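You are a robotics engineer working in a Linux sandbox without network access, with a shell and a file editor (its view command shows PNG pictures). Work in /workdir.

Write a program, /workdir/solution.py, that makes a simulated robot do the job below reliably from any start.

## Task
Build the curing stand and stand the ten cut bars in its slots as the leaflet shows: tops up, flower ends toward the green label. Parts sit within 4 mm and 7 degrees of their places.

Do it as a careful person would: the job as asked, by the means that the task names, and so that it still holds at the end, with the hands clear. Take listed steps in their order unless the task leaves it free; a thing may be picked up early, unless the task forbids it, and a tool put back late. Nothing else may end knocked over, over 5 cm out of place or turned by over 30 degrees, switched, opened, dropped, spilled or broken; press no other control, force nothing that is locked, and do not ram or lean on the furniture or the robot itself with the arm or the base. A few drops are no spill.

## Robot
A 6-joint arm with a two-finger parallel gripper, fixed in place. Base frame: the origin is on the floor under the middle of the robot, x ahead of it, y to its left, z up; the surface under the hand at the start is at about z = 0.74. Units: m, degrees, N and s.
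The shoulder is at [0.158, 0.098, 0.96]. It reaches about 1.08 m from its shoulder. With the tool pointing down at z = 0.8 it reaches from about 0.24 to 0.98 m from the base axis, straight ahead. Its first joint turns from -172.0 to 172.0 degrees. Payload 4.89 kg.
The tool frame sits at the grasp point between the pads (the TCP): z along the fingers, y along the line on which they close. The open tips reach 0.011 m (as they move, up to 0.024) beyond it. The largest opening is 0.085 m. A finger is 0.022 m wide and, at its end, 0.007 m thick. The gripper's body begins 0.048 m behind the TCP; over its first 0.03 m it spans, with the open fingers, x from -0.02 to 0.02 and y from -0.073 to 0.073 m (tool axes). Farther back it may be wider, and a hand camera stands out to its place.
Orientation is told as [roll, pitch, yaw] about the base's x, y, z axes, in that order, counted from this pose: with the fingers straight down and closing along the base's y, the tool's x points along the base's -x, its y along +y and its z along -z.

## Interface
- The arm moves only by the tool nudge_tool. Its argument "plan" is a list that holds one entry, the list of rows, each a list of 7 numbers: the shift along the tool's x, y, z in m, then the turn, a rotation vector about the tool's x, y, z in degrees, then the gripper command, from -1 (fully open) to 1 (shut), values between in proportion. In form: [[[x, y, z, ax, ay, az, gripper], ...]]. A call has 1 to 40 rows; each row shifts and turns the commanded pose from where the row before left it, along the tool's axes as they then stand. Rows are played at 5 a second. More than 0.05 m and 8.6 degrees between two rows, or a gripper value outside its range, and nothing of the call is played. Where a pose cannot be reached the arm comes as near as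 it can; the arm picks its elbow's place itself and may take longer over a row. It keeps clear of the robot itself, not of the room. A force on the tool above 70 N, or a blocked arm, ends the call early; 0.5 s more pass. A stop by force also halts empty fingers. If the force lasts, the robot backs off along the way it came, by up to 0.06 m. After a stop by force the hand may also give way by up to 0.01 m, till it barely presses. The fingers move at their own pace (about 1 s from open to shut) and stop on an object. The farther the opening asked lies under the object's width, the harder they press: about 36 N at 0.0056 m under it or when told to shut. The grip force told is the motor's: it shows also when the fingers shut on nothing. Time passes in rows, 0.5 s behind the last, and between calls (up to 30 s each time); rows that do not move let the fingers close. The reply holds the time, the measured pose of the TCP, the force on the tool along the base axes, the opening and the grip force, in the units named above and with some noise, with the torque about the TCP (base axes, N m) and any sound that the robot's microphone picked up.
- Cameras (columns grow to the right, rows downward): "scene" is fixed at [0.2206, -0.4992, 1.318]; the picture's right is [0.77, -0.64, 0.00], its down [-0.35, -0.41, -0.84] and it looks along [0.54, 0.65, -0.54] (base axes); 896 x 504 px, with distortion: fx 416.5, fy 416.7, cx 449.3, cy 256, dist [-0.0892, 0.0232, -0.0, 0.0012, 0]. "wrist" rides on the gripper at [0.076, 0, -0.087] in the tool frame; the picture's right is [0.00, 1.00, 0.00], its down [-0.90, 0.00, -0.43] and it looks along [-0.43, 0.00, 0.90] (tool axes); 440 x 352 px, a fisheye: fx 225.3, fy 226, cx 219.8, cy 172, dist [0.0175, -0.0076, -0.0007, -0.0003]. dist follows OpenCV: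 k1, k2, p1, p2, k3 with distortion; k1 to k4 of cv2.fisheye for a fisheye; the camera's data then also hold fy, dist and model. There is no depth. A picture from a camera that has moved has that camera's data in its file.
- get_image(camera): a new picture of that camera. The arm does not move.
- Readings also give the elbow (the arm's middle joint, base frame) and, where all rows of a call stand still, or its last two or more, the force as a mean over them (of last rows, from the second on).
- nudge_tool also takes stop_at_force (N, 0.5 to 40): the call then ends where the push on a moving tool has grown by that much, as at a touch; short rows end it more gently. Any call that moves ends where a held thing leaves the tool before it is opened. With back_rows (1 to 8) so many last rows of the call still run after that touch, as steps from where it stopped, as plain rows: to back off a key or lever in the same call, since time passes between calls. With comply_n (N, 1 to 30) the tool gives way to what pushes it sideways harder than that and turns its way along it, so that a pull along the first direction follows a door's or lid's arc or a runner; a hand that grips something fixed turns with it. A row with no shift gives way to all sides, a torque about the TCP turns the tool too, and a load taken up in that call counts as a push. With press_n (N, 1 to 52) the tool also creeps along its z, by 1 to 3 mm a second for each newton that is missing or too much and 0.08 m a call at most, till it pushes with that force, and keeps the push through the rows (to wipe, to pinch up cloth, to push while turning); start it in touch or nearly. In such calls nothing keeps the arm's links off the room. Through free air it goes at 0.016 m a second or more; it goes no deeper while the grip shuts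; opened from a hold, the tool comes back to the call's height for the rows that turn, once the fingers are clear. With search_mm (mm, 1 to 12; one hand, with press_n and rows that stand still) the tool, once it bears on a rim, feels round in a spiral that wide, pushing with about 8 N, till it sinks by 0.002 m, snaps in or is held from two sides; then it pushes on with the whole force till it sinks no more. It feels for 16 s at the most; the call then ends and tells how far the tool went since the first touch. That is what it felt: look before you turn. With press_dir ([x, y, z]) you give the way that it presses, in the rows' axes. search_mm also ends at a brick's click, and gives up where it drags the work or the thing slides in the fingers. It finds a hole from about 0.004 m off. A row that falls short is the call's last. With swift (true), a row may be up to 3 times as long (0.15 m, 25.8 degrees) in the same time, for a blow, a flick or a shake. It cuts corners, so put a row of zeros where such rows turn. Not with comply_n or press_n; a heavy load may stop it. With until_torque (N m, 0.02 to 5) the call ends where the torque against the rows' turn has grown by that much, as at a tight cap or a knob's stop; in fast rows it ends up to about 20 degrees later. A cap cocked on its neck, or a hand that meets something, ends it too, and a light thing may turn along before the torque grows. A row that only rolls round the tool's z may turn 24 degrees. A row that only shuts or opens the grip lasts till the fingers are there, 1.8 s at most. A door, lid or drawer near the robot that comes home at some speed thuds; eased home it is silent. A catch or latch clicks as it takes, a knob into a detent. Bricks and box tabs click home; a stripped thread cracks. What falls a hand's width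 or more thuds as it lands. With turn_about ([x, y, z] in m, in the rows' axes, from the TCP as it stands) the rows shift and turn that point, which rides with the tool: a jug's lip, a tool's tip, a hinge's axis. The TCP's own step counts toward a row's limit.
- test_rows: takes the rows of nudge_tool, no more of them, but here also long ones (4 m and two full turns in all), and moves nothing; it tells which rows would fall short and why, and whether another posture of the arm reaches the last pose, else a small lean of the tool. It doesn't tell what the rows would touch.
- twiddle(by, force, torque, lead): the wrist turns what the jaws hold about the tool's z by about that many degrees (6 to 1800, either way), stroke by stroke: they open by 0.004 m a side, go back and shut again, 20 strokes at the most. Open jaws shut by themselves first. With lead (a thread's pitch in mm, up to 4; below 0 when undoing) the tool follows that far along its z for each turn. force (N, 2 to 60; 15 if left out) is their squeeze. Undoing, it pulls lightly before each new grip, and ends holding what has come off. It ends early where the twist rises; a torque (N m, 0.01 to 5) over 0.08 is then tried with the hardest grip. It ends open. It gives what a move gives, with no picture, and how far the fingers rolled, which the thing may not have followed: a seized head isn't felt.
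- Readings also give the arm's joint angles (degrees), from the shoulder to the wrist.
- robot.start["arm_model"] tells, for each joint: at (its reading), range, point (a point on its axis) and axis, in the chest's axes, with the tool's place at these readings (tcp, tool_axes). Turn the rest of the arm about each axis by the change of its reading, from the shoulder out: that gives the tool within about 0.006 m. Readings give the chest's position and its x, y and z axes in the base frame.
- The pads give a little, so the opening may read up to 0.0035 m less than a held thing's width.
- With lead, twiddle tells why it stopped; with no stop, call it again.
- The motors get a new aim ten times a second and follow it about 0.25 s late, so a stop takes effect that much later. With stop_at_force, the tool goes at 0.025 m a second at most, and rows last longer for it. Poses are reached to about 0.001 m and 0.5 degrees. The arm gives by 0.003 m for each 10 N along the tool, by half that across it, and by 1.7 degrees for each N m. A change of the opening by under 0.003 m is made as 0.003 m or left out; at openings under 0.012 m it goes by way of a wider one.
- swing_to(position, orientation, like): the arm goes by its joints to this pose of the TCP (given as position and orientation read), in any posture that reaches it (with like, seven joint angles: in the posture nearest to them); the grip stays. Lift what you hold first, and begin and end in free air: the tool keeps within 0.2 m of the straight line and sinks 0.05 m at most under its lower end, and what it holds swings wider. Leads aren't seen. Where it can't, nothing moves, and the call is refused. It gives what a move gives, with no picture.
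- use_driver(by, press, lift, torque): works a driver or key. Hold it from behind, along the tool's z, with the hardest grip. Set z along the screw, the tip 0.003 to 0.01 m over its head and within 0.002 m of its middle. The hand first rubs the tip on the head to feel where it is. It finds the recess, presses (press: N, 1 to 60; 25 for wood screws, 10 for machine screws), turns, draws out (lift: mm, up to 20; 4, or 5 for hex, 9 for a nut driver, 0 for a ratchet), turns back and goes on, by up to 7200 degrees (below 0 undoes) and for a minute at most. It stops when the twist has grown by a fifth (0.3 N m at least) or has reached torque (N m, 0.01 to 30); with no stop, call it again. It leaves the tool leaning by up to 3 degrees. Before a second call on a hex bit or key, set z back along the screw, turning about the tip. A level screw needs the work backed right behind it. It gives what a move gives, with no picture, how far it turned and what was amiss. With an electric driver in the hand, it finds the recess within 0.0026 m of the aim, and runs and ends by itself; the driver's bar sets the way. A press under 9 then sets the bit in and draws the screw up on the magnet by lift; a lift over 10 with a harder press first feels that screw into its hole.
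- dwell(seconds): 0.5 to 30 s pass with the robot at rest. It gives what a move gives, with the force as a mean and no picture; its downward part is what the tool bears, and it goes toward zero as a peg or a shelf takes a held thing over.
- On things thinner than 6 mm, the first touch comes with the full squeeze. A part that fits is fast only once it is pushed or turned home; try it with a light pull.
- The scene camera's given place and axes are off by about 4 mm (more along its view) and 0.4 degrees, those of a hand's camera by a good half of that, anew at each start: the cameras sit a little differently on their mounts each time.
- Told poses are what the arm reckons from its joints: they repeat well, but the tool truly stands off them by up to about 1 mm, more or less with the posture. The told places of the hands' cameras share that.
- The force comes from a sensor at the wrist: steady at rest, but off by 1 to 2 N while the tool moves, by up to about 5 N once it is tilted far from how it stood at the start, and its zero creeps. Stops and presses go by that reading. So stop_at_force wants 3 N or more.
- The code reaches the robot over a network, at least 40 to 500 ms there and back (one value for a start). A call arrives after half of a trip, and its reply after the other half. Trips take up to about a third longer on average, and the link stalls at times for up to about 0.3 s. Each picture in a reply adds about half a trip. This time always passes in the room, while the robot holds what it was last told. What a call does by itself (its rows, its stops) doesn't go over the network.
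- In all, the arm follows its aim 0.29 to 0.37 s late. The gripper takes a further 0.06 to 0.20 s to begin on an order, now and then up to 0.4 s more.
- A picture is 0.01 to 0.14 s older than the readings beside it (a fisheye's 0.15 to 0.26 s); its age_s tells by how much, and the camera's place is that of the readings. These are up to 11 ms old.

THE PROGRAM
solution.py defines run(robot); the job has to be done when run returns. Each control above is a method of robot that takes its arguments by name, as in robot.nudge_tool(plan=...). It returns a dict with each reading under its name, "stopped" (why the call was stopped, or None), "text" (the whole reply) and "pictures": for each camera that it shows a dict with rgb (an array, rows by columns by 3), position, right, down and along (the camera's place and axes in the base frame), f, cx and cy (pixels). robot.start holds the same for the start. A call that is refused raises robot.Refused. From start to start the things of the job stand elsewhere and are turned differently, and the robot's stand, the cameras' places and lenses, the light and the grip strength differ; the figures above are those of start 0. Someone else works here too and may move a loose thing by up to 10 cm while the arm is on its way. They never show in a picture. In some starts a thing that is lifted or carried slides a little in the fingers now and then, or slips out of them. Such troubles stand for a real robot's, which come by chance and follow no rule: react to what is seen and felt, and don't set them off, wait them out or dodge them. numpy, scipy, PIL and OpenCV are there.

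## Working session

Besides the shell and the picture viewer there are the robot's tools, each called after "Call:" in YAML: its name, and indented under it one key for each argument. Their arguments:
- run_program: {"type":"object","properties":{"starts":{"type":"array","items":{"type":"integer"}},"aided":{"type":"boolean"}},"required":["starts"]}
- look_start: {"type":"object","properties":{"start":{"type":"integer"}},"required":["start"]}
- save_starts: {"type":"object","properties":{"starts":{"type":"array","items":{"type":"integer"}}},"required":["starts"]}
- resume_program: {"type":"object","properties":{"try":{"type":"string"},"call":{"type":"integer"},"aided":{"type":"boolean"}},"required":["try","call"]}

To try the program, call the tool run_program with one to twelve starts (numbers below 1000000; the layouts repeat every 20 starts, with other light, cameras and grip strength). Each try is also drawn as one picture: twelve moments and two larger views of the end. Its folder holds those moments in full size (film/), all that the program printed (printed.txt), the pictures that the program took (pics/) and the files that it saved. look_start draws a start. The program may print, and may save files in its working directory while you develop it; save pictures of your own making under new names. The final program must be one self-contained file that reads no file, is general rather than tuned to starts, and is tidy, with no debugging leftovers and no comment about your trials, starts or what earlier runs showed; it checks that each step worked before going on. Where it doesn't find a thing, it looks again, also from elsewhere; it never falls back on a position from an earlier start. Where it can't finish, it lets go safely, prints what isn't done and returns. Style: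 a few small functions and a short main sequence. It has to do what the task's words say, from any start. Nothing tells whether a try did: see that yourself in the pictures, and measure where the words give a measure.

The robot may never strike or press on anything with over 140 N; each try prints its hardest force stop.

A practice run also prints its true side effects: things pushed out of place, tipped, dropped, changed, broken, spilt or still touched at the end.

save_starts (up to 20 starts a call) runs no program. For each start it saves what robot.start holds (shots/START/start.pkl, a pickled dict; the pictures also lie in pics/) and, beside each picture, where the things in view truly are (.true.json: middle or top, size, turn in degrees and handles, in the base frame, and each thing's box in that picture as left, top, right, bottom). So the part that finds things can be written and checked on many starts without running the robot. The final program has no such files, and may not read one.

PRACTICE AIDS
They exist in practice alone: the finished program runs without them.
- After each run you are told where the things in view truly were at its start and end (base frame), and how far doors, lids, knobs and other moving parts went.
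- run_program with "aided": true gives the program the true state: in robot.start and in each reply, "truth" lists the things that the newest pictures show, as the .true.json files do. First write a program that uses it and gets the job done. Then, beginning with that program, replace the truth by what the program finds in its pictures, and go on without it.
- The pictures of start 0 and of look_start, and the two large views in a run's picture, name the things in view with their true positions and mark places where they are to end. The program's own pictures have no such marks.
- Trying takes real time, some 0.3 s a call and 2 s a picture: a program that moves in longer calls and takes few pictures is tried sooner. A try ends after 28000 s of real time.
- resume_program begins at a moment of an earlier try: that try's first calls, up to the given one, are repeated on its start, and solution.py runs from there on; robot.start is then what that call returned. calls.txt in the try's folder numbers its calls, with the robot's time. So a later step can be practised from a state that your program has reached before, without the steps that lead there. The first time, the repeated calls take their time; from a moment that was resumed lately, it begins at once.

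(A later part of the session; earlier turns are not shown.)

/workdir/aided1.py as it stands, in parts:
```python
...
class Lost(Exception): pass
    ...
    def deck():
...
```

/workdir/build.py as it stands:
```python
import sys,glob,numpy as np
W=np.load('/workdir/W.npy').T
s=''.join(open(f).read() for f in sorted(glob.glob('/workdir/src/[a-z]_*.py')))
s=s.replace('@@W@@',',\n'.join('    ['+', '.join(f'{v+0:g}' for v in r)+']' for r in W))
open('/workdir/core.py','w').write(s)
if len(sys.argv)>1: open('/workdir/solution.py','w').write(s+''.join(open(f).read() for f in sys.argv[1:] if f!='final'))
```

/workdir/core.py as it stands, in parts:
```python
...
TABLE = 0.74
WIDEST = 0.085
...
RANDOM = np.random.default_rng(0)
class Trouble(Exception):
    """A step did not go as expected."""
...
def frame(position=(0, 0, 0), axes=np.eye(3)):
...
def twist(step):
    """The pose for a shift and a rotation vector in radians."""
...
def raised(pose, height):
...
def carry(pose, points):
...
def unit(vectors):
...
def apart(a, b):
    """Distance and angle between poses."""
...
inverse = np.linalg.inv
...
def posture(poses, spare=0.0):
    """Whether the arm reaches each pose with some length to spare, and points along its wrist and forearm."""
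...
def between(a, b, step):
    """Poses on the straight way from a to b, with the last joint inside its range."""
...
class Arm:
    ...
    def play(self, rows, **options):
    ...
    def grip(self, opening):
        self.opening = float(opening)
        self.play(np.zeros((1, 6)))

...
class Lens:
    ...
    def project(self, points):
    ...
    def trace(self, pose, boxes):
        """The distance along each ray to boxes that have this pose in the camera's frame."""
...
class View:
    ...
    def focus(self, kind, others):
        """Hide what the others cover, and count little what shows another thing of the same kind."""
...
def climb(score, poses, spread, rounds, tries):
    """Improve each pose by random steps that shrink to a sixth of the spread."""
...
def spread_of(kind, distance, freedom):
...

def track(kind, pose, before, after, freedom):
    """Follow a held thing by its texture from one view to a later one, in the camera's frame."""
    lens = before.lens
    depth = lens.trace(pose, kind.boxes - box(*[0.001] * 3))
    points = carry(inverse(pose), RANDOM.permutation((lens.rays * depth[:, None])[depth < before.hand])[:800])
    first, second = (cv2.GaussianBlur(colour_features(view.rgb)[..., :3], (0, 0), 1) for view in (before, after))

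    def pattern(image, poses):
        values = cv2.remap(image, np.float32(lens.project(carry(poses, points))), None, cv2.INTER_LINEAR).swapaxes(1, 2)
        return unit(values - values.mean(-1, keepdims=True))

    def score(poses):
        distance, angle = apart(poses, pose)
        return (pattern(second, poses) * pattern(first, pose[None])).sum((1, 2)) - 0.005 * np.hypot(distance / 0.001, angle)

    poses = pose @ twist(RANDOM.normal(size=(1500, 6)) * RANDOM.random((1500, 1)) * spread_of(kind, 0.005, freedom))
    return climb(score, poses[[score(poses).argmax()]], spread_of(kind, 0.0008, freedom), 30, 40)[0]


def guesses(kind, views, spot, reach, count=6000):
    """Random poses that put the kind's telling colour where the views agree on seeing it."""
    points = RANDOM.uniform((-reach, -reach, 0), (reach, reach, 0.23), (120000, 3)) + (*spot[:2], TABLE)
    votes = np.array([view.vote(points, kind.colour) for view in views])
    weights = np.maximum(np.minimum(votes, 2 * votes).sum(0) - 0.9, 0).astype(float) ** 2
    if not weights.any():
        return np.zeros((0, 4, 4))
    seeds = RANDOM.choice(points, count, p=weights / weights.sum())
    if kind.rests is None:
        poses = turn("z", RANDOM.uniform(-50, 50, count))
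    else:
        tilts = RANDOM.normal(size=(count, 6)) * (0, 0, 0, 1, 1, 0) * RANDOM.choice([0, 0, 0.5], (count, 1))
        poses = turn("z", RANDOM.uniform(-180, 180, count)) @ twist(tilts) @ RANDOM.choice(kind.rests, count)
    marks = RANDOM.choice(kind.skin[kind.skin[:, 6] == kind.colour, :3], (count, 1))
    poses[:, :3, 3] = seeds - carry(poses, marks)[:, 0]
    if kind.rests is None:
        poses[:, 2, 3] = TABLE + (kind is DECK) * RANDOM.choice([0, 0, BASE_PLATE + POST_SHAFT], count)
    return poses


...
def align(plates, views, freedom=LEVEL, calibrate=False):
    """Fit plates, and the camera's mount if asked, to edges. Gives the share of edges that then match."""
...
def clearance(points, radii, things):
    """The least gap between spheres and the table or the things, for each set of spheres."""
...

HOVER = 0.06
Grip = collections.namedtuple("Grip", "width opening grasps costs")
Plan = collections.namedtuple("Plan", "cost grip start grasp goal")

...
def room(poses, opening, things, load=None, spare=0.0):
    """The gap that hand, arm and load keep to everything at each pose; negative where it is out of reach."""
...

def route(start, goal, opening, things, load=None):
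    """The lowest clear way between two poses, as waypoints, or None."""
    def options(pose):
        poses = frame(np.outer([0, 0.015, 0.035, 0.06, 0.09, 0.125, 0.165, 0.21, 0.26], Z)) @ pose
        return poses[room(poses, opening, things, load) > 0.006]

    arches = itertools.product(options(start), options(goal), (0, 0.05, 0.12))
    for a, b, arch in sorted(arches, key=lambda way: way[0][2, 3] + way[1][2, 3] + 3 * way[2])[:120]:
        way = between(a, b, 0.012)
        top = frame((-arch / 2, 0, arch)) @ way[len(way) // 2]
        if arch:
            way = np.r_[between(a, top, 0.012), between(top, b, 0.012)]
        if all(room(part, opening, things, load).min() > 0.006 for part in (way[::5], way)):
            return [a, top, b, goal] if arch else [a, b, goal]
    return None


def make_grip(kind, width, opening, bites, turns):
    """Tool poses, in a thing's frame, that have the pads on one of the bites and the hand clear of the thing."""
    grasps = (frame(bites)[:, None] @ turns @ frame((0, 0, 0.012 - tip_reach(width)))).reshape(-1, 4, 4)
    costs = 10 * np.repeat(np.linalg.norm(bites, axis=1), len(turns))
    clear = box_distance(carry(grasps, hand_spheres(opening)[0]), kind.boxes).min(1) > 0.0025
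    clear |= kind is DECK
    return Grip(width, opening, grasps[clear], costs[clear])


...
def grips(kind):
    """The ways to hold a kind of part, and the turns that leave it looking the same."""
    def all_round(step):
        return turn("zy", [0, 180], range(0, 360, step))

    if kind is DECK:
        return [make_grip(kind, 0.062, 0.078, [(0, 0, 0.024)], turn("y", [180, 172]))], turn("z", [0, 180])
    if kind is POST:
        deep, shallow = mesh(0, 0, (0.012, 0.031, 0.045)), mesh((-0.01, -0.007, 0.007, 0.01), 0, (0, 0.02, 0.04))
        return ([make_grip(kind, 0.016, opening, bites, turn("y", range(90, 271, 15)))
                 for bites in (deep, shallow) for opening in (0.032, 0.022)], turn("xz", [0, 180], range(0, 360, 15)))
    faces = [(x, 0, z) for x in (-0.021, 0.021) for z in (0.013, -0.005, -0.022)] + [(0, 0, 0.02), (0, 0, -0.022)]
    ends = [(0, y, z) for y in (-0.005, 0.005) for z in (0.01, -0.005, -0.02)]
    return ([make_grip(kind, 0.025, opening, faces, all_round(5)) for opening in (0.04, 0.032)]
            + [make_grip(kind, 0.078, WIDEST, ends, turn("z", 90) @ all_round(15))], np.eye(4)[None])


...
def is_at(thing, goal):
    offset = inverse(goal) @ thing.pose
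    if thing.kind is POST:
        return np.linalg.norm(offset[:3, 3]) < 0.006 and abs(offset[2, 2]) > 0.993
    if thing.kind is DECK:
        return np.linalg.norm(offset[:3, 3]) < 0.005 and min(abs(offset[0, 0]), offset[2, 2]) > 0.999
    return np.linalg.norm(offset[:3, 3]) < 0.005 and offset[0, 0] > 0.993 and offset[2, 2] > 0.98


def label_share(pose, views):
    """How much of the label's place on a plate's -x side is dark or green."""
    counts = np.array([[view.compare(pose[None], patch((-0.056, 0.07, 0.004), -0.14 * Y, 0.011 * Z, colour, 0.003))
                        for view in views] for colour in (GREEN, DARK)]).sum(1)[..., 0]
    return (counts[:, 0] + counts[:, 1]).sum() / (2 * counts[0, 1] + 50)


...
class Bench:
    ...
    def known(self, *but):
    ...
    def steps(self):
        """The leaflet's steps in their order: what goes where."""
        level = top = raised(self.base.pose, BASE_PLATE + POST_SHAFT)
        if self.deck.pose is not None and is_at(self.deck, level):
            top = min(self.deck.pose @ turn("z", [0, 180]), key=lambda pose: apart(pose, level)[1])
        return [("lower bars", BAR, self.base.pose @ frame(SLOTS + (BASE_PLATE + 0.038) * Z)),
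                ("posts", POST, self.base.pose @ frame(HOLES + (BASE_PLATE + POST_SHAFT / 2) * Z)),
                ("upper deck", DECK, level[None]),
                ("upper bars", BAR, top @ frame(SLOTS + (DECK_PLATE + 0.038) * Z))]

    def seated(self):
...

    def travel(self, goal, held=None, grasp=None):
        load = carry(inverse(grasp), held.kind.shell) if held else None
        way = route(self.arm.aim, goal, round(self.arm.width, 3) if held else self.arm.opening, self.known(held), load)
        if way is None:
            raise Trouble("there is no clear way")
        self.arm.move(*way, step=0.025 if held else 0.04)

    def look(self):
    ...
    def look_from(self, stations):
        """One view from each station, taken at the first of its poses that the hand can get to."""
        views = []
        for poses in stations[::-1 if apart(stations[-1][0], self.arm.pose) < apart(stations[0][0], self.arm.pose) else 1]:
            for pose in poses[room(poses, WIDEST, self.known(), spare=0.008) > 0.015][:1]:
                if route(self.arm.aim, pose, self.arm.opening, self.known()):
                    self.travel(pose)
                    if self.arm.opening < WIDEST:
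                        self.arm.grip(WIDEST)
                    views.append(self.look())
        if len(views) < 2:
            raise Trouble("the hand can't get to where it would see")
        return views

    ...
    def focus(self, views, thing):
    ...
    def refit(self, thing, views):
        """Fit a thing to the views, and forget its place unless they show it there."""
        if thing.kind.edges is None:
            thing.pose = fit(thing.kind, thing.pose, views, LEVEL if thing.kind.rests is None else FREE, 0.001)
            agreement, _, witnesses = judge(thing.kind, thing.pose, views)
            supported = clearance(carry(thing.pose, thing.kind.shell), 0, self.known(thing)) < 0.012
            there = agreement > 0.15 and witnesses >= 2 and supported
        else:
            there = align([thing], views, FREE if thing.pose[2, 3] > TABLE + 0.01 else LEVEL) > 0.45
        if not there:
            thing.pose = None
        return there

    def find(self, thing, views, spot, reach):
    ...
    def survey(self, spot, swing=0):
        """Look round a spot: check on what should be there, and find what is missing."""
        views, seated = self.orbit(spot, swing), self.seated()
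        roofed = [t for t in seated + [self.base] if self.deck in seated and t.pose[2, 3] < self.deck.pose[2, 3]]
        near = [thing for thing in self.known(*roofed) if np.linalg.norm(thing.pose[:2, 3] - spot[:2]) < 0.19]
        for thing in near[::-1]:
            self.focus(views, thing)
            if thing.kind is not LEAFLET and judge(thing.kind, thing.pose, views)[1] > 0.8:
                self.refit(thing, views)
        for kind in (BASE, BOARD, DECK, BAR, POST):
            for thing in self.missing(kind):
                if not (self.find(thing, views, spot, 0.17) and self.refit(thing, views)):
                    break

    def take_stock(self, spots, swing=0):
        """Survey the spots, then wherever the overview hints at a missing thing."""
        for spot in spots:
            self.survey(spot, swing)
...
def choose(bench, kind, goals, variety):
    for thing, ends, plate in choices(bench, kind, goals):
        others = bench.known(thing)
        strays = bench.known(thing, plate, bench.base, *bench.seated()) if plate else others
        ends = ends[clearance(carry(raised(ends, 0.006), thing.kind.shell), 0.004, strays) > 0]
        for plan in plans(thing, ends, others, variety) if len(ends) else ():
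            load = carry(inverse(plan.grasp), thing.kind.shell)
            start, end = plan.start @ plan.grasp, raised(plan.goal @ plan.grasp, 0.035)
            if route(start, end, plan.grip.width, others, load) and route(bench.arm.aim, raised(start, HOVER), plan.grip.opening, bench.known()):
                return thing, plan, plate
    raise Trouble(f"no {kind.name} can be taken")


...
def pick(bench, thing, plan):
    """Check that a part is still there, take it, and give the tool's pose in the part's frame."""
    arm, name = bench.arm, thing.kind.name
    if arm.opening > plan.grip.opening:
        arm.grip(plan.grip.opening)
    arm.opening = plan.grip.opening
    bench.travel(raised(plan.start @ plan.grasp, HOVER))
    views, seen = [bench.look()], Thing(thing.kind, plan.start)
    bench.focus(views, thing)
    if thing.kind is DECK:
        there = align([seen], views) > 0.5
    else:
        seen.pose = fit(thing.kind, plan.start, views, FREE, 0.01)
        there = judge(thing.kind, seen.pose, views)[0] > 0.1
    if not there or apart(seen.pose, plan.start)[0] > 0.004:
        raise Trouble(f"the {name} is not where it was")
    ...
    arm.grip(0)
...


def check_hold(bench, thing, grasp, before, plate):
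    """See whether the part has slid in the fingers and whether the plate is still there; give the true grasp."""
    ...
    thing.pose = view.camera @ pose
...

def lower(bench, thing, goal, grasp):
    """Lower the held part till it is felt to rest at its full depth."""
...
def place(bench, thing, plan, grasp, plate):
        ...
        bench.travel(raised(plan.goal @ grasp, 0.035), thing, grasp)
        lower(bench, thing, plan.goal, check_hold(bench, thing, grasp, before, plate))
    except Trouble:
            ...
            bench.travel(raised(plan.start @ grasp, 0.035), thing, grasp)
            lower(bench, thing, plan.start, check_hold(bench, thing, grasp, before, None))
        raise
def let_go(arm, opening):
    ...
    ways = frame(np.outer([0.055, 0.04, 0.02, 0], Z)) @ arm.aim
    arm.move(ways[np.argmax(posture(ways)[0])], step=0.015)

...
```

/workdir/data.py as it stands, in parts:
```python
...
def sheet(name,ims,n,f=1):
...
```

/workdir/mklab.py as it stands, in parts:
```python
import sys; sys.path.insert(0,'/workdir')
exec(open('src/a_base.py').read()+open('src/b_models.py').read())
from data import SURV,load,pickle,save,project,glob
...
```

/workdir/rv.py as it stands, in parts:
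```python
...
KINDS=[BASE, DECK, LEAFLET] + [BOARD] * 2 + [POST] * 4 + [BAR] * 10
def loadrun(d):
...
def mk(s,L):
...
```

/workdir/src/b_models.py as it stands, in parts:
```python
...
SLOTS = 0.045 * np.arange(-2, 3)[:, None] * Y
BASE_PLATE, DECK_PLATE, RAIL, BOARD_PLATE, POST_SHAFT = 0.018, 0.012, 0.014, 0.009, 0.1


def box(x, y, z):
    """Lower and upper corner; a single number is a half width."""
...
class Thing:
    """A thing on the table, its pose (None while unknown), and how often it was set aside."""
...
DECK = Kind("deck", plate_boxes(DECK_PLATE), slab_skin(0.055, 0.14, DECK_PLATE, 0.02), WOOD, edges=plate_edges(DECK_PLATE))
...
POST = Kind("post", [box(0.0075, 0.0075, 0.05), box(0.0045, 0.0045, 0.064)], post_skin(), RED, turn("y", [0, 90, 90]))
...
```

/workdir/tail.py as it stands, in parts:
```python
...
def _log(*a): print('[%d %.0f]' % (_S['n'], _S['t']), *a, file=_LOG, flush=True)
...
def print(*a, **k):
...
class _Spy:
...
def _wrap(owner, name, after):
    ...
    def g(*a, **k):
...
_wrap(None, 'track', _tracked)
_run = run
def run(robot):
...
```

```bash
cd /workdir && for s in 0 64; do echo == $s; grep -v '^      ' runs/014_start$s/log.txt | cut -c1-190 | head -30; done; echo == 11; grep -v '^      ' runs/014_start11/log.txt | cut -c1-190 | grep -E 'track|placed|REACH|PRINT' | head -14;  echo == 2; cut -c1-190 runs/014_start2/log.txt | head -64
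```

```text
== 0
[20 37]   align 0.96 10 base(813 -24 756) e(-1.5 0.4 0.0) tilt 0/0.0 dyaw -0.3
[28 51] survey [0.723 0.276] 9s missing ['post', 'post', 'bar', 'bar', 'bar', 'bar', 'bar'] 
[36 74] survey [ 0.718 -0.345] 8s missing [] 
[36 74] choose 1s ('bar(694 180 789) e(-1.7 0.7 0.9) tilt 90', 0.04, '+65/1', '-25/-6', [0.796, -0.112, 0.796], 'base')
[39 88]   judge bar(695 180 788) e(-1.3 0.7 0.4) tilt 90 1 [0.87 1.   1.  ]
[41 93] picked w 24.8 f 35
[44 98]   track 0.3s [ 1.6  0.  -1.3] [-0.  -3.6  0. ] was (-0.3 -0.3 1.5) tilt 0/0.2 dyaw 0.6 now (1.3 -0.6 0.1) tilt 0/3.4 dyaw 0.6
[44 98]   align 0.89 1 base(814 -23 756) e(-1.0 0.6 0.0) tilt 0/0.0 dyaw -0.3
[48 106] placed bar(796 -112 796) e(-0.1 0.1 -4.0) tilt 5/0.0 dyaw -0.3 F [-1.0, -1.3, -0.2]
[50 109] choose 1s ('bar(685 -246 788) e(-2.4 -0.6 0.3) tilt 90', 0.04, '+69/-24', '-20/5', [0.831, 0.065, 0.796], 'base')
[52 115]   judge bar(685 -245 788) e(-1.8 -0.0 0.4) tilt 90 1 [0.89 1.   1.  ]
[54 119] picked w 24.8 f 36
[57 126]   track 0.3s [ 0.8 -0.  -1.2] [-0.  -1.7  0. ] was (-0.2 -0.2 2.2) tilt 1/0.1 dyaw -0.3 now (0.6 -0.3 1.0) tilt 1/1.7 dyaw -0.3
[57 126]   align 0.93 1 base(812 -24 756) e(-0.8 0.4 0.0) tilt 0/0.0 dyaw 0.2
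[59 131] placed bar(831 65 796) e(1.1 -0.3 -1.0) tilt 1/0.0 dyaw -0.3 F [-1.1, -0.6, -0.3]
[61 134] choose 1s ('bar(684 -295 789) e(-2.7 -0.1 0.7) tilt 90', 0.04, '+64/-32', '-25/2', [0.822, 0.021, 0.796], 'base')
[63 138]   judge bar(685 -294 788) e(-2.1 0.6 0.5) tilt 90 1 [0.88 1.   1.  ]
[65 143] picked w 24.8 f 36
[68 150]   track 0.3s [ 1.   0.  -2.3] [-0.  -2.6 -0. ] was (0.8 0.2 2.5) tilt 1/0.1 dyaw -0.2 now (1.8 0.0 0.3) tilt 1/2.5 dyaw -0.2
[68 150]   align 0.94 1 base(812 -24 756) e(-1.4 -0.6 0.0) tilt 0/0.0 dyaw 0.4
[72 158] placed bar(822 21 796) e(-0.7 -0.5 -1.0) tilt 2/0.0 dyaw -0.3 F [-1.5, -0.7, -0.3]
[74 162] PRINT Looking again: no bar can be taken
[74 162] PRINT Looking again: the hand can't get to where it would see
[74 162] PRINT Looking again: the hand can't get to where it would see
[74 162] PRINT Looking again: the hand can't get to where it would see
[74 162] PRINT Looking again: the hand can't get to where it would see
[74 162] PRINT Looking again: the hand can't get to where it would see
[74 162] PRINT Not done: lower bars (2 missing), posts (4 missing), upper deck (1 missing), upper bars (5 missing)
[74 162] cpu 242
== 64
[20 40]   align 0.97 10 base(789 112 756) e(-0.3 -1.1 0.0) tilt 0/0.0 dyaw 0.2
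[28 55] survey [0.728 0.428] 9s missing ['post', 'post', 'bar', 'bar', 'bar', 'bar', 'bar'] 
[36 80] survey [ 0.735 -0.2  ] 8s missing [] 
[36 80] choose 1s ('bar(707 -97 789) e(-2.4 -1.2 0.6) tilt 90', 0.04, '+65/-14', '-25/7', [0.795, 0.202, 0.796], 'base')
[39 95]   judge bar(707 -97 788) e(-2.0 -0.9 0.0) tilt 90 1 [0.84 1.   1.  ]
[41 101] picked w 24.8 f 32
[44 106]   track 0.3s [ 1.5 -0.  -1. ] [-0.  -3.4 -0. ] was (0.6 -1.4 1.7) tilt 1/0.4 dyaw -0.0 now (2.1 -1.6 0.7) tilt 1/3.8 dyaw -0.0
[44 106]   align 0.94 1 base(789 112 756) e(-0.3 -1.3 0.0) tilt 0/0.0 dyaw 0.2
[48 115] placed bar(795 202 796) e(0.7 -1.3 -3.0) tilt 5/0.0 dyaw 0.2 F [-0.1, -0.6, -0.7]
[50 118] PRINT Looking again: no bar can be taken
[50 118] PRINT Looking again: the hand can't get to where it would see
[50 118] PRINT Looking again: the hand can't get to where it would see
[50 118] PRINT Looking again: the hand can't get to where it would see
[50 118] PRINT Looking again: the hand can't get to where it would see
[50 118] PRINT Looking again: the hand can't get to where it would see
[50 118] PRINT Not done: lower bars (4 missing), posts (4 missing), upper deck (1 missing), upper bars (5 missing)
[50 118] cpu 408
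== 11
[44 120]   track 0.3s [ 2.2  0.  -1.7] [ 0.  -4.5  0. ] was (0.4 -0.4 1.7) tilt 0/0.1 dyaw -0.1 now (1.5 1.5 -0.0) tilt 0/4.6 dyaw -0.1
[46 125] placed bar(640 140 778) e(2.0 2.0 -3.0) tilt 4/0.0 dyaw 0.0 F [0.3, 0.0, -1.6]
[55 146]   track 0.3s [ 1.9 -0.  -2.3] [ 0.  -3.5 -0. ] was (-0.2 -0.4 1.0) tilt 1/0.1 dyaw 0.2 now (1.8 -0.5 -1.2) tilt 1/3.4 dyaw 0.2
[57 152] placed bar(836 12 796) e(1.8 -0.0 -2.0) tilt 3/0.0 dyaw 0.1 F [-1.1, -0.7, -0.3]
[66 173]   track 0.3s [ 0.9 -0.  -1.4] [ 0.  -1.8 -0. ] was (0.7 -1.1 1.0) tilt 1/0.1 dyaw 0.1 now (1.6 -1.2 -0.4) tilt 1/1.9 dyaw 0.1
[68 178] placed bar(834 -33 796) e(1.5 -1.0 -1.0) tilt 1/0.0 dyaw 0.1 F [0.0, -0.2, -0.2]
[77 198]   track 0.3s [ 1.1  0.  -1.3] [ 0. -2. -0.] was (1.8 -0.4 1.2) tilt 1/0.2 dyaw -0.0 now (2.9 -0.4 -0.1) tilt 1/2.2 dyaw -0.0
[79 203] placed bar(831 -78 796) e(1.2 -0.9 -1.0) tilt 2/0.0 dyaw 0.1 F [-0.5, -0.6, 0.2]
[88 223]   track 0.3s [ 0.8  0.  -1.4] [ 0.  -1.3  0. ] was (0.8 -0.8 1.6) tilt 1/0.2 dyaw -0.1 now (1.6 -0.8 0.2) tilt 1/1.5 dyaw -0.1
[90 229] placed bar(829 -123 796) e(0.9 -0.8 -1.0) tilt 1/0.0 dyaw 0.1 F [-0.9, -0.4, -0.1]
[99 250]   track 0.3s [ 1.2  0.  -1.8] [ 0.  -2.3 -0. ] was (1.1 -1.3 1.6) tilt 1/0.2 dyaw 0.1 now (2.2 -1.4 -0.2) tilt 1/2.5 dyaw 0.1
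[103 260] placed bar(827 -168 796) e(0.6 -0.8 -2.0) tilt 2/0.0 dyaw 0.1 F [-0.3, -0.5, 0.0]
[105 263] PRINT Looking again: the hand can't get to where it would see
[105 263] PRINT Looking again: the hand can't get to where it would see
== 2
[20 47]   align 0.86 10 base(669 66 756) e(-0.3 -1.2 0.0) tilt 0/0.0 dyaw 0.1
[28 69] survey [0.65  0.371] 9s missing ['post', 'post', 'bar', 'bar', 'bar', 'bar', 'bar'] 
      board(650 373 740) 
      post(725 334 816) e(0.2 -1.3 0.7) tilt 0 
      post(725 413 815) e(-0.5 -1.5 0.1) tilt 0 
      bar(617 323 788) e(-0.3 -0.7 -0.2) tilt 90 
      bar(616 373 788) e(-0.9 -1.5 0.4) tilt 90 
      bar(616 422 788) e(-0.5 -1.6 0.5) tilt 90 
      bar(617 274 787) e(-1.2 -0.2 -0.8) tilt 90 
      bar(615 472 787) e(-1.2 -2.0 -1.1) tilt 90
[36 95] survey [ 0.622 -0.242] 8s missing [] 
      board(622 -241 740) 
      post(698 -280 816) e(-0.2 -0.5 0.8) tilt 0 
      post(698 -200 811) e(-0.4 -1.1 -4.2) tilt 0 
      bar(588 -241 788) e(-2.3 -1.6 0.3) tilt 90 
      bar(588 -290 787) e(-1.7 -1.0 -0.5) tilt 90 
      bar(588 -191 788) e(-0.8 -1.6 -0.1) tilt 90 
      bar(589 -339 787) e(-1.2 -0.1 -0.5) tilt 90 
      bar(588 -142 788) e(-1.2 -2.6 -0.4) tilt 90
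[36 95] choose 1s ('bar(588 -142 788) e(-1.2 -2.6 -0.4) tilt 90', 0.04, '+54/-33', '-35/2', [0.67, 0.156, 0.796], 'base')
[39 112]   judge bar(590 -141 787) e(1.1 -1.6 -0.8) tilt 90 1 [0.73 1.   1.  ]
[41 118] picked w 24.7 f 26
[44 124]   track 0.3s [ 8.5 -0.   1.6] [  0.  -16.4   0. ] was (-0.9 0.1 1.3) tilt 1/0.2 dyaw 0.1 now (7.6 -0.1 2.9) tilt 1/16.4 dyaw 0.2
[44 124]   align 0.86 1 base(669 66 756) e(-0.3 -1.0 0.0) tilt 0/0.0 dyaw 0.1
[60 160]   track 0.3s [ 0.1  0.  -0.9] [ 0.  -0.7  0. ] was (-1.7 0.1 -0.4) tilt 90 now (-0.9 0.1 -0.3) tilt 90
[64 170] PRINT Looking again: the bar does not go in
[73 189] survey [ 0.564 -0.141] 3s missing [] 
      board(622 -241 740) 
      post(697 -200 812) e(-0.8 -0.6 -3.2) tilt 0 
      bar(587 -239 788) e(-3.0 -0.5 -0.2) tilt 90 
      bar(587 -290 787) e(-2.8 -1.3 -0.5) tilt 90 
      bar(587 -190 787) e(-1.5 -0.7 -0.5) tilt 90 
      bar(586 -144 787) e(-1.5 -1.9 -0.9) tilt 90
[73 189] choose 1s ('bar(586 -144 787) e(-1.5 -1.9 -0.9) tilt 90', 0.032, '+40/-35', '-50/1', [0.67, 0.156, 0.796], 'base')
[76 200]   judge bar(588 -143 787) e(-0.4 -1.1 -0.5) tilt 90 1 [0.74 1.   1.  ]
[78 206] picked w 24.7 f 26
[81 212]   track 0.3s [-3.8  0.  -6.5] [-0.   0.5 -0. ] was (-1.9 -0.6 1.9) tilt 1/0.1 dyaw 0.1 now (-5.7 -0.5 -4.6) tilt 1/0.6 dyaw 0.1
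[81 212]   align 0.54 1 base(669 64 756) e(-0.4 -0.4 0.0) tilt 0/0.0 dyaw 0.2
[87 226] placed bar(670 156 796) e(-3.0 -0.3 -1.0) tilt 1/0.0 dyaw 0.1 F [2.5, -0.7, 0.6]
[89 230] choose 1s ('bar(587 -190 787) e(-1.5 -0.7 -0.5) tilt 90', 0.04, '+54/-38', '-35/-1', [0.669, 0.111, 0.796], 'base')
[91 236]   judge bar(589 -190 788) e(0.2 -0.8 -0.4) tilt 90 1 [0.78 1.   1.  ]
[93 242] picked w 24.7 f 26
[96 248]   track 0.3s [ 4.4 -0.  -8.7] [ -0.  -11.3  -0. ] was (-1.5 -0.3 2.8) tilt 1/0.1 dyaw -0.8 now (2.9 -0.3 -5.9) tilt 1/11.4 dyaw -0.8
[96 248]   align 0.76 1 base(670 64 756) e(-0.8 -1.9 0.0) tilt 0/0.0 dyaw -0.3
[98 254] placed bar(669 111 796) e(2.4 -0.2 -7.0) tilt 11/0.0 dyaw 0.1 F [2.7, -1.0, 0.5]
[100 258] choose 0s ('bar(587 -239 788) e(-3.0 -0.5 -0.2) tilt 90', 0.04, '+48/-46', '-40/-3', [0.669, 0.066, 0.796], 'base')
[102 264]   judge bar(589 -239 788) e(-0.9 -0.5 -0.5) tilt 90 1 [0.8 1.  1. ]
[104 270] picked w 24.7 f 26
[107 276]   track 0.3s [20.  0. -1.] [ 0. 34.  0.] was (-1.5 -0.2 3.4) tilt 2/0.2 dyaw 0.1 now (18.5 -0.5 2.4) tilt 2
[107 276]   align 0.73 1 base(669 64 756) e(-1.6 -2.1 0.0) tilt 0/0.0 dyaw -0.3
[123 304]   track 0.3s [1.3 0.  0.7] [ 0.   7.1 -0. ] was (-0.8 -0.1 0.4) tilt 78 now (-1.4 -0.2 1.6) tilt 78
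[127 314] PRINT Looking again: the bar does not go in
[136 333] survey [ 0.558 -0.24 ] 3s missing [] 
      board(622 -240 740) 
      post(698 -280 810) e(-0.4 -0.7 -4.8) tilt 0 
      post(698 -200 810) e(-0.5 -0.8 -5.4) tilt 0 
      bar(587 -240 787) e(-1.2 -1.4 -0.7) tilt 90 
      bar(588 -290 788) e(-1.7 -1.1 0.2) tilt 90 
      bar(589 -339 787) e(-1.1 -0.4 -1.0) tilt 90
[136 333] choose 0s ('bar(587 -240 787) e(-1.2 -1.4 -0.7) tilt 90', 0.04, '+35/-45', '-55/-2', [0.669, 0.066, 0.796], 'base')
[139 344]   judge bar(587 -240 787) e(-0.6 -0.6 -0.9) tilt 90 1 [0.7 1.  1. ]
[141 350] picked w 24.7 f 26
[144 356]   track 0.4s [-3.4 -0.  -8.5] [-0.  -4.1 -0. ] was (-1.1 -0.3 1.7) tilt 0/0.1 dyaw 0.3 now (-4.4 -0.3 -6.8) tilt 0/4.1 dyaw 0.3
[144 356]   align 0.79 1 base(662 64 756) e(-1.3 -2.2 0.0) tilt 0/0.0 dyaw -0.5
```

```bash
cd /workdir && cat > /tmp/a.py <<'EOF'
from rv import *
ims=[]
for r,n in (('014_start0',44),('014_start64',44),('014_start11',44),('014_start11',88),('014_start2',44),('014_start2',81)):
    S,L=loadrun(r); ks=sorted(S); i=ks.index(n)
    for k in (ks[i-1],n): ims.append(cv2.resize(S[k]['pic']['rgb'][110:320,150:290],None,fx=2,fy=2,interpolation=cv2.INTER_CUBIC))
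data.sheet('a',ims,6)
EOF
./py /tmp/a.py
```

```text
(no output)
```

View /workdir/v/a.png

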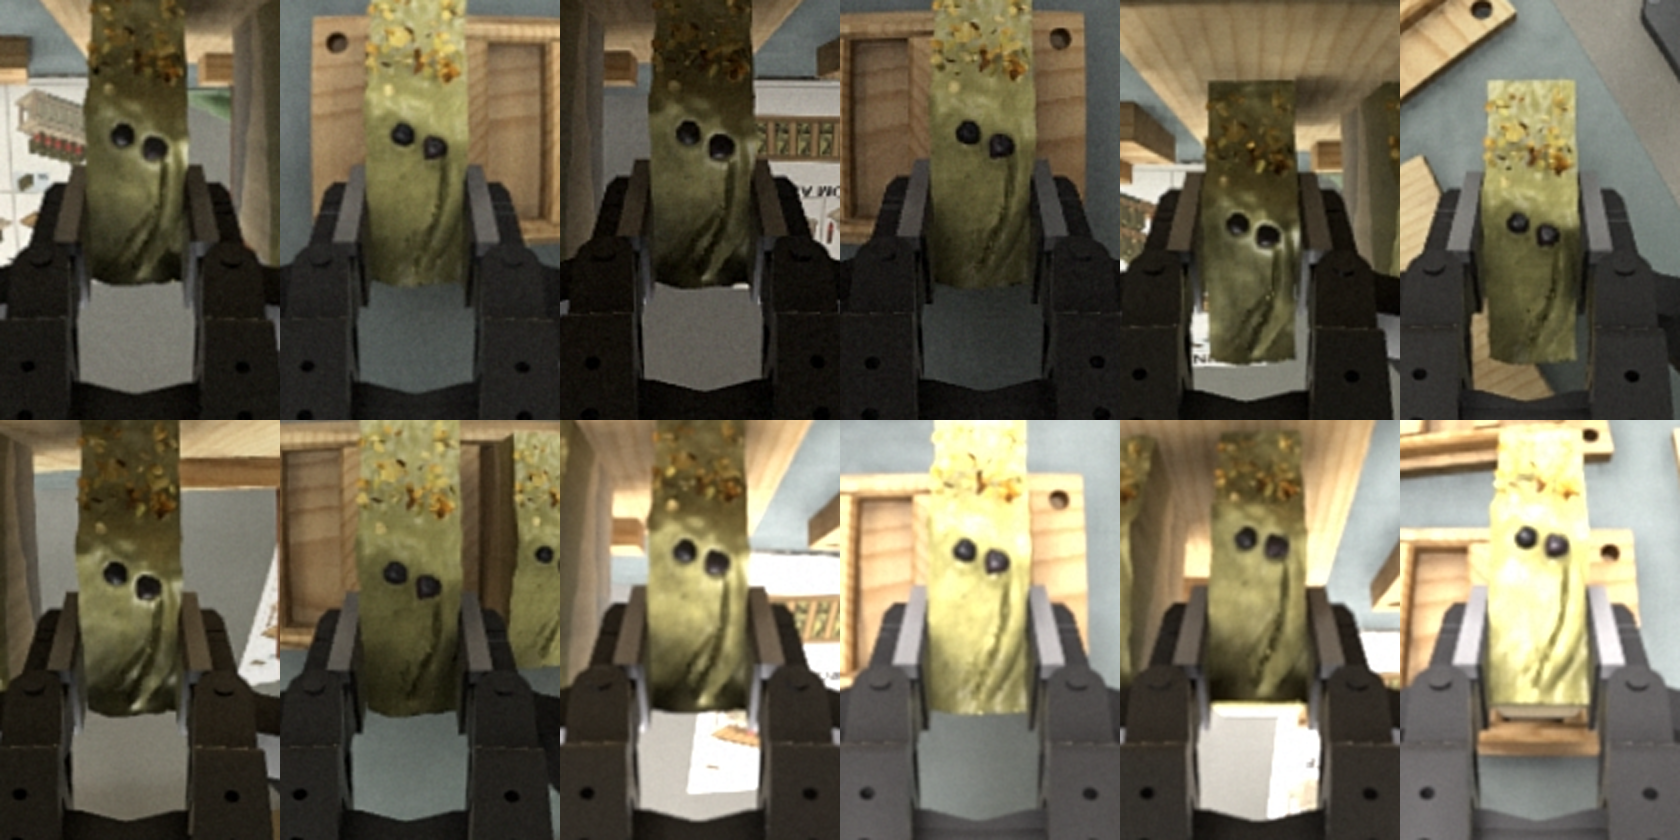

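```bash
cd /workdir && cat > trk.py <<'EOF'
from rv import *
K={k.name:k for k in KINDS}
def pairs(pat):
    for d in sorted(glob.glob('/workdir/runs/'+pat)):
        S,L=loadrun(d); ks=sorted(S)
        for i,k in enumerate(ks):
            if 'track' in S[k] and 'track' not in S[ks[i-1]]: yield d.split('/')[-1],S[ks[i-1]],S[k],L
def track2(kind, pose, before, after, freedom, s1=1., s2=2.5, eps=.02, prior=.005, ch=None, shrink=.002):
    lens = before.lens
    depth = lens.trace(pose, kind.boxes - box(shrink,shrink,0))
    points = carry(inverse(pose), RANDOM.permutation((lens.rays * depth[:, None])[depth < before.hand])[:1200])
    def detail(rgb):
        light=np.log(np.float32(rgb).mean(-1)+8) if ch is None else np.log(np.float32(rgb[...,ch])+8)
        d=cv2.GaussianBlur(light,(0,0),s1)-cv2.GaussianBlur(light,(0,0),s2)
        return d/np.sqrt(cv2.GaussianBlur(d*d,(0,0),3)+eps**2)
    first, second = detail(before.rgb),detail(after.rgb)
    def pattern(image, poses):
        return unit(cv2.remap(image, np.float32(lens.project(carry(poses, points))), None, cv2.INTER_LINEAR))
    ref=pattern(first, pose[None])[0]
    def score(poses):
        distance, angle = apart(poses, pose)
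        return pattern(second, poses)@ref - prior * np.hypot(distance / 0.001, angle)
    poses = pose @ twist(RANDOM.normal(size=(1500, 6)) * RANDOM.random((1500, 1)) * spread_of(kind, 0.005, freedom))
    r=climb(score, poses[[score(poses).argmax()]], spread_of(kind, 0.0008, freedom), 30, 40)
    return r[0],score(pose[None])[0],score(r)[0]
def fmt(d): return '%.1f,%.1f,%.1f'%(d[0,3]*1e3,d[2,3]*1e3,Rotation.from_matrix(d[:3,:3]).as_rotvec(degrees=True)[1])
if __name__=='__main__':
  for name,a,b,L in pairs(sys.argv[1]):
    kn,pose,f=b['track']; va,vb=mk(a,L)[0],mk(b,L)[0]; print(name[-7:],b['n'],kn,end=' ')
    for kw in (dict(),dict(eps=.06),dict(s1=.7,s2=1.8),dict(ch=2),dict(prior=.001)):
        r,s0,s1=track2(K[kn],pose,va,vb,f,**kw); print('| %-14s %.2f %.2f'%(fmt(inverse(pose)@r),s0,s1),end='')
    print()
EOF
./py trk.py '014*'
```

```text
_start0 44 bar | 0.4,-0.1,-1.1  0.42 0.43| 0.4,0.0,-1.2   0.47 0.48| 0.8,0.4,-1.9   0.42 0.45| 0.5,-0.3,-1.4  0.40 0.42| 0.6,-0.0,-1.7  0.40 0.42
_start0 57 bar | 0.2,-0.8,-0.8  0.45 0.47| 0.3,-0.7,-1.0  0.50 0.52| 0.4,-0.3,-1.2  0.44 0.46| 0.3,-1.0,-1.1  0.38 0.40| 0.6,-0.5,-1.6  0.46 0.48
_start0 68 bar | -0.6,-1.6,0.3  0.37 0.40| -1.1,-2.9,1.1  0.41 0.44| -0.5,-1.4,0.2  0.36 0.39| 0.6,-0.2,-1.7  0.37 0.38| -0.5,-2.0,0.0  0.39 0.41
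start11 44 bar | -0.4,-2.4,-0.4 0.27 0.34| -0.5,-2.4,-0.2 0.34 0.40| -0.3,-2.0,-0.6 0.30 0.36| -0.2,-2.4,-0.9 0.28 0.34| -0.4,-2.8,-0.6 0.27 0.34
start11 55 bar | -0.0,-0.1,-0.4 0.45 0.46| -0.0,-0.3,-0.5 0.49 0.51| 0.0,0.0,-0.5   0.43 0.45| 0.5,-0.6,-1.2  0.42 0.43| 0.4,-0.3,-1.3  0.44 0.47
start11 66 bar | -0.0,-0.0,-0.4 0.41 0.42| 0.0,-0.1,-0.6  0.43 0.45| 0.2,-0.2,-0.7  0.43 0.45| 0.3,-0.6,-1.0  0.35 0.37| 0.3,-0.2,-1.1  0.42 0.43
start11 77 bar | 0.2,-0.1,-0.9  0.48 0.49| 0.0,0.1,-0.7   0.52 0.55| 0.3,-0.1,-0.9  0.48 0.49| 0.4,-0.4,-1.1  0.44 0.45| 0.2,-0.2,-0.8  0.47 0.49
start11 88 bar | 0.0,-0.4,-0.5  0.44 0.46| 0.1,-0.3,-0.6  0.53 0.54| -0.1,0.4,-0.6  0.43 0.45| 0.3,-0.8,-0.9  0.40 0.42| 0.0,-0.5,-0.7  0.43 0.45
start11 99 bar | -0.2,0.2,-0.3  0.42 0.45| -0.0,0.1,-0.5  0.47 0.48| 0.2,-0.0,-0.9  0.42 0.45| 0.1,0.0,-0.8   0.39 0.40| -0.0,0.1,-0.6  0.45 0.46
_start2 44 bar | -0.1,-2.9,-1.5 0.27 0.33| -0.7,-3.7,-0.6 0.34 0.41| -0.1,-2.4,-1.3 0.35 0.40| -0.3,-2.9,-1.4 0.28 0.33| 0.3,-2.7,-2.2  0.29 0.35
_start2 81 bar | 0.1,-3.2,-3.7  0.27 0.36| -2.7,-4.2,0.3  0.29 0.44| -2.5,-3.7,0.4  0.27 0.40| 0.3,-3.1,-4.3  0.24 0.35| -2.8,-4.5,0.2  0.26 0.40
_start2 96 bar | -0.7,-4.7,-1.2 0.26 0.34| -0.9,-5.0,-1.0 0.28 0.36| 0.1,-2.6,-1.9  0.29 0.36| -0.7,-3.6,-1.0 0.26 0.31| -0.7,-5.1,-1.2 0.23 0.31
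_start2 107 bar | -0.5,-3.9,-0.7 0.37 0.45| -0.2,-3.1,-1.1 0.42 0.50| -0.3,-2.4,-0.9 0.39 0.44| -0.7,-3.5,-0.5 0.37 0.43| -0.3,-3.9,-1.1 0.38 0.47
_start2 144 bar | -6.2,-4.0,5.4  0.25 0.36| -5.4,-1.6,6.2  0.30 0.43| -0.7,-1.9,-1.2 0.30 0.37| 3.3,3.8,-1.9   0.24 0.30| -6.4,-4.4,5.5  0.25 0.40
_start2 167 bar | -1.9,-5.0,-1.0 0.30 0.39| -1.8,-4.7,-1.0 0.35 0.43| -2.3,-3.9,0.4  0.32 0.36| -2.3,-4.3,-0.1 0.23 0.31| -2.1,-5.6,-1.0 0.29 0.39
_start2 190 bar | -2.7,-3.5,0.6  0.23 0.39| -2.8,-3.7,0.6  0.26 0.44| -2.3,-2.9,0.7  0.22 0.38| -2.8,-3.6,0.4  0.22 0.34| -3.0,-4.8,0.1  0.20 0.38
_start2 213 bar | -2.7,-3.5,1.2  0.36 0.43| -2.6,-3.1,1.3  0.40 0.49| -3.0,-3.4,1.8  0.33 0.41| -2.5,-3.5,0.7  0.28 0.37| -3.1,-3.5,1.8  0.35 0.42
_start2 236 bar | -4.1,-1.9,5.2  0.25 0.37| -4.3,-1.7,5.6  0.29 0.42| -4.5,-2.3,5.9  0.27 0.38| -1.3,-4.5,-0.3 0.26 0.36| -4.9,-2.4,6.5  0.23 0.38
start64 44 bar | -0.8,-2.0,0.9  0.42 0.43| 0.3,-0.1,-1.0  0.47 0.48| 0.3,0.2,-1.1   0.38 0.40| 0.1,-1.1,-0.7  0.42 0.44| -0.7,-1.9,0.6  0.41 0.43
```

```bash
cd /workdir && sed -n 114,120p runs/013_start8/calls.txt | cut -c1-400; ./py rv.py 013 116
```

```text
114 280.6 s nudge_tool
115 284.4 s nudge_tool
116 284.6 s get_image
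117 288.3 s nudge_tool
118 289.4 s nudge_tool
119 291.4 s nudge_tool
120 296.8 s nudge_tool
```

View /workdir/v/rv.png

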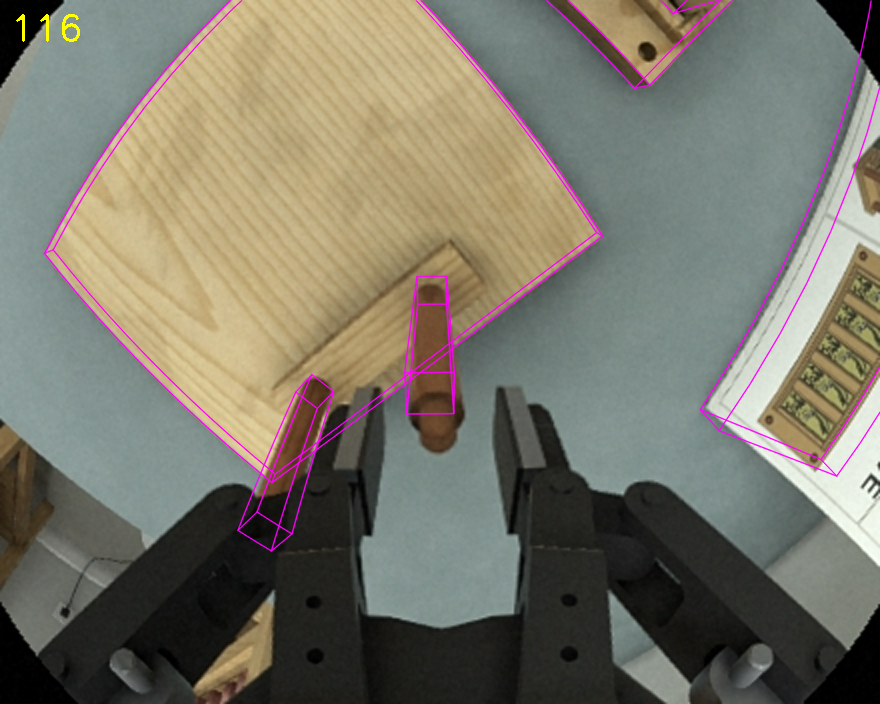

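```bash
cd /workdir && cat > ed.py <<'EOF'
def sub(f,*pairs):
    s=open(f).read()
    for a,b in zip(pairs[::2],pairs[1::2]):
        assert s.count(a)==1,(s.count(a),a)
        s=s.replace(a,b)
    open(f,'w').write(s)
def cut(f,a,b,new):
    s=open(f).read(); i=s.index(a); j=s.index(b,i+1) if b else len(s)
    open(f,'w').write(s[:i]+new+s[j:])
A,B,C,D,E=['/workdir/src/'+n+'.py' for n in ('a_base','b_models','c_vision','d_plan','e_main')]
EOF
./py - <<'EOF'
from ed import *
cut(C,'def track(','def guesses(','''def texture(rgb):
    """Fine detail, free of shading and of contrast."""
    light = np.log(np.float32(rgb).mean(-1) + 8)
    detail = cv2.GaussianBlur(light, (0, 0), 0.8) - cv2.GaussianBlur(light, (0, 0), 2)
    return detail / np.sqrt(cv2.GaussianBlur(detail ** 2, (0, 0), 3) + 0.001)


def track(kind, pose, before, after, freedom):
    """Follow a held thing from one view to a later one, in the camera's frame; a mere pixel's drift is ignored."""
    lens = before.lens
    depth = lens.trace(pose, kind.boxes - box(0.002, 0.002, 0))
    points = carry(inverse(pose), RANDOM.permutation((lens.rays * depth[:, None])[depth < before.hand])[:1200])
    if len(points) < 30:
        return pose

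    def pixels(poses):
        return np.float32(lens.project(carry(poses, points)))

    pattern, image = unit(cv2.remap(texture(before.rgb), pixels(pose[None]), None, cv2.INTER_LINEAR))[0], texture(after.rgb)

    def score(poses):
        distance, angle = apart(poses, pose)
        return unit(cv2.remap(image, pixels(poses), None, cv2.INTER_LINEAR)) @ pattern - 0.012 * np.hypot(distance / 0.001, angle)

    poses = pose @ twist(RANDOM.normal(size=(1500, 6)) * RANDOM.random((1500, 1)) * spread_of(kind, 0.005, freedom))
    best = climb(score, poses[[score(poses).argmax()]], spread_of(kind, 0.0008, freedom), 30, 40)[0]
    return best if np.linalg.norm((pixels(best) - pixels(pose)).mean(0)) > 2 else pose


''')
cut(D,'def route(','def make_grip(','''def route(start, goal, opening, things, load=None):
    """The lowest clear way between two poses, as waypoints, or None. An empty hand may leave at a slant."""
    def exits(pose, slant):
        poses = frame(np.outer(LIFTS, unit(Z + slant * np.cross(pose[:3, 1], Z)))) @ pose
        gaps = room(poses, opening, things, load)
        return poses[(gaps > 0.006) & (np.minimum.accumulate(gaps) > min(gaps[0], 0) - 0.003)]

    ends = exits(goal, 0)
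    for slant in (0, -0.5, 0.5, -2, 2) if load is None else (0,):
        arches = itertools.product(exits(start, slant), ends, (0, 0.05, 0.12))
        for a, b, arch in sorted(arches, key=lambda way: way[0][2, 3] + way[1][2, 3] + 3 * way[2])[:120]:
            way = between(a, b, 0.012)
            top = frame((-arch / 2, 0, arch)) @ way[len(way) // 2]
            if arch:
                way = np.r_[between(a, top, 0.012), between(top, b, 0.012)]
            if all(room(part, opening, things, load).min() > 0.006 for part in (way[::5], way)):
                return [a, top, b, goal] if arch else [a, b, goal]
    return None


''')
sub(D,'HOVER = 0.06\n','HOVER = 0.06\nLIFTS = (0, 0.015, 0.035, 0.06, 0.09, 0.125, 0.165, 0.21, 0.26)\n','(0.012, 0.031, 0.045)','(0.024, 0.042)')
sub(A,'''        self.opening = float(opening)
        self.play(np.zeros((1, 6)))''','''        if opening != self.opening:
            self.opening = float(opening)
            self.play(np.zeros((1, 6)))''')
sub(E,'''                    if self.arm.opening < WIDEST:
                        self.arm.grip(WIDEST)
''','''                    self.arm.grip(WIDEST)
''','''    if arm.opening > plan.grip.opening:
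        arm.grip(plan.grip.opening)
    arm.opening = plan.grip.opening
    bench.travel(raised(plan.start @ plan.grasp, HOVER))
''','''    arm.grip(min(arm.opening, plan.grip.opening))
    bench.travel(raised(plan.start @ plan.grasp, HOVER))
    arm.grip(plan.grip.opening)
''','''            if route(start, end, plan.grip.width, others, load) and route(bench.arm.aim, raised(start, HOVER), plan.grip.opening, bench.known()):
''','''            opening = min(bench.arm.opening, plan.grip.opening)
            if route(start, end, plan.grip.width, others, load) and route(bench.arm.aim, raised(start, HOVER), opening, bench.known()):
''','posture(ways)[0]','posture(ways, 0.004)[0]',
'''            agreement, _, witnesses''','''            if thing.kind is POST:
                shoulders = carry(thing.pose, np.outer([-0.5, 0.5], POST_SHAFT * Z))
                thing.pose = raised(thing.pose, max(0, -clearance(shoulders, 0, self.known(thing))))
            agreement, _, witnesses''',
'''    def travel(self''','''    def shift(self, plate, pose):
        """Move a plate of the stand, and all that is built with it, to where it was seen."""
        change = pose @ inverse(plate.pose)
        for thing in self.seated() + [self.base]:
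            thing.pose = change @ thing.pose

    def travel(self''',
'''                if not (self.find(thing, views, spot, 0.17) and self.refit(thing, views)):
                    break
''','''                if not (self.find(thing, views, spot, 0.17) and self.refit(thing, views)):
                    break
        if roofed and self.deck.pose is not None and abs(self.deck.pose[2, 3] - TABLE - DECK_HEIGHT) < 0.003:
            offset = inverse(self.base.pose) @ self.deck.pose
            self.shift(self.base, self.base.pose @ twist(np.r_[offset[:2, 3], 0, 0, 0, np.arctan(offset[1, 0] / offset[0, 0])]), roofed)
''')
sub(E,'''    def shift(self, plate, pose):
        """Move a plate of the stand, and all that is built with it, to where it was seen."""
        change = pose @ inverse(plate.pose)
        for thing in self.seated() + [self.base]:
            thing.pose = change @ thing.pose

''','','''def label_share(''','''def shift(things, plate, pose):
    """Move things along with a plate that is now seen at this pose."""
    change = pose @ inverse(plate.pose)
    for thing in things:
        thing.pose = change @ thing.pose


def label_share(''','''            self.shift(self.base, self.base.pose @ twist(np.r_[offset[:2, 3], 0, 0, 0, np.arctan(offset[1, 0] / offset[0, 0])]), roofed)''',
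'''            shift(roofed, self.base, self.base.pose @ twist(np.r_[offset[:2, 3], 0, 0, 0, np.arctan(offset[1, 0] / offset[0, 0])]))''',
'raised(self.base.pose, BASE_PLATE + POST_SHAFT)','raised(self.base.pose, DECK_HEIGHT)')
sub(B,'0.014, 0.009, 0.1\n','0.014, 0.009, 0.1\nDECK_HEIGHT = BASE_PLATE + POST_SHAFT\n')
cut(E,'def check_hold(','def lower(','''def aim_again(bench, thing, goal, grasp, before, plate):
    """Look whether the part has slid in the fingers or the plate has moved; give the goal and grasp as they now are."""
    view, closing = bench.look(), np.abs(grasp[:3, 1])
    hand = inverse(view.camera) @ bench.arm.pose
    pose = track(thing.kind, hand @ inverse(grasp), before, view, np.r_[1 - closing, closing])
    thing.pose = view.camera @ pose
    if plate and thing.kind is not DECK:
        bench.focus([view], plate)
        seen, place_on_plate = Thing(plate.kind, plate.pose), inverse(plate.pose) @ goal
        match = align([seen], [view])
        if match < 0.2 or apart(seen.pose, plate.pose)[0] > 0.005:
            raise Trouble(f"the {plate.kind.name} is not where it was")
        if match > 0.8:
            shift(bench.seated() + [bench.base], plate, seen.pose)
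            goal = plate.pose @ place_on_plate
    return goal, inverse(pose) @ hand


''')
sub(E,'lower(bench, thing, plan.goal, check_hold(bench, thing, grasp, before, plate))','lower(bench, thing, *aim_again(bench, thing, plan.goal, grasp, before, plate))',
'lower(bench, thing, plan.start, check_hold(bench, thing, grasp, before, None))','lower(bench, thing, *aim_again(bench, thing, plan.start, grasp, before, None))')
sub('tail.py','_run = run','''def _moved(r, dt, arm, *g, **k):
    if k.get('touch') == 5: _log('  touch', r, 'dz %.1f' % ((arm.pose[2, 3] - g[0][2, 3] - .008) * 1000), _S['reply']['contact_force'], _S['reply']['moment'])
_wrap(Arm, 'move', _moved)
_run = run''')
EOF
python3 build.py tail.py; cat > sm.py <<'EOF'
# compact log summary
import sys,glob,re
for d in sorted(glob.glob('/workdir/runs/'+sys.argv[1]+'*')):
    print('==',d.split('/')[-1],end='')
    for l in open(d+'/log.txt'):
        if not l.startswith('['): continue
        n=l[1:].split()[0]; t=l.split('] ',1)[1].strip()
        if t.startswith('choose'):
            m=re.match(r"choose (\d+)s \('(\w+).*?', ([\d.]+), '(.*?)/.*?', '(.*?)/.*?', .*, (.*)\)",t)
            print(f"\n{n} {m[2]}{'*' if m[6]=='None' else ''} {float(m[3])*1e3:.0f} {m[4]}>{m[5]}"+(f' {m[1]}s' if int(m[1])>5 else ''),end='')
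        elif t.startswith('track'):
            m=re.match(r"track \S+ \[(.*?)\] \[(.*?)\] was (.*?\)) tilt (\d+)?.* now (.*?\))",t)
            if not m: continue
            z=not any(float(x) for x in (m[1]+' '+m[2]).split())
            print(f" held{m[3]}t{m[4]}"+('' if z else f" TRACK{m[5]}r{max(map(float,m[2].split()),key=abs)}"),end='')
        elif t.startswith('touch'): print(' dz'+t.split()[3]+('' if 'True' in t else '!'),end='')
        elif t.startswith('align'):
            m=re.match(r"align (\S+) (\d+) (\w).*?(e\(\S+ \S+)?( \S+\) tilt.*)?$",t)
            if m[2]=='1' or float(m[1])<.6: print(f" {m[3]}{m[1][1:]}{(m[4] or 'e(')[1:]})",end='')
        elif t.startswith('PRINT'): print(f'\n  !{n}',t[6:].replace('Looking again: ','')[:70],end='')
        elif t.startswith('survey') and "missing []" not in t and int(n)>30: print(f'\n  {n}',t[:90],end='')
        elif t.startswith(('REACH','HEARD','Trace','cpu','DROP')): print(' <'+t[:60]+'>',end='')
    print()
EOF
```

```text
(no output)
```

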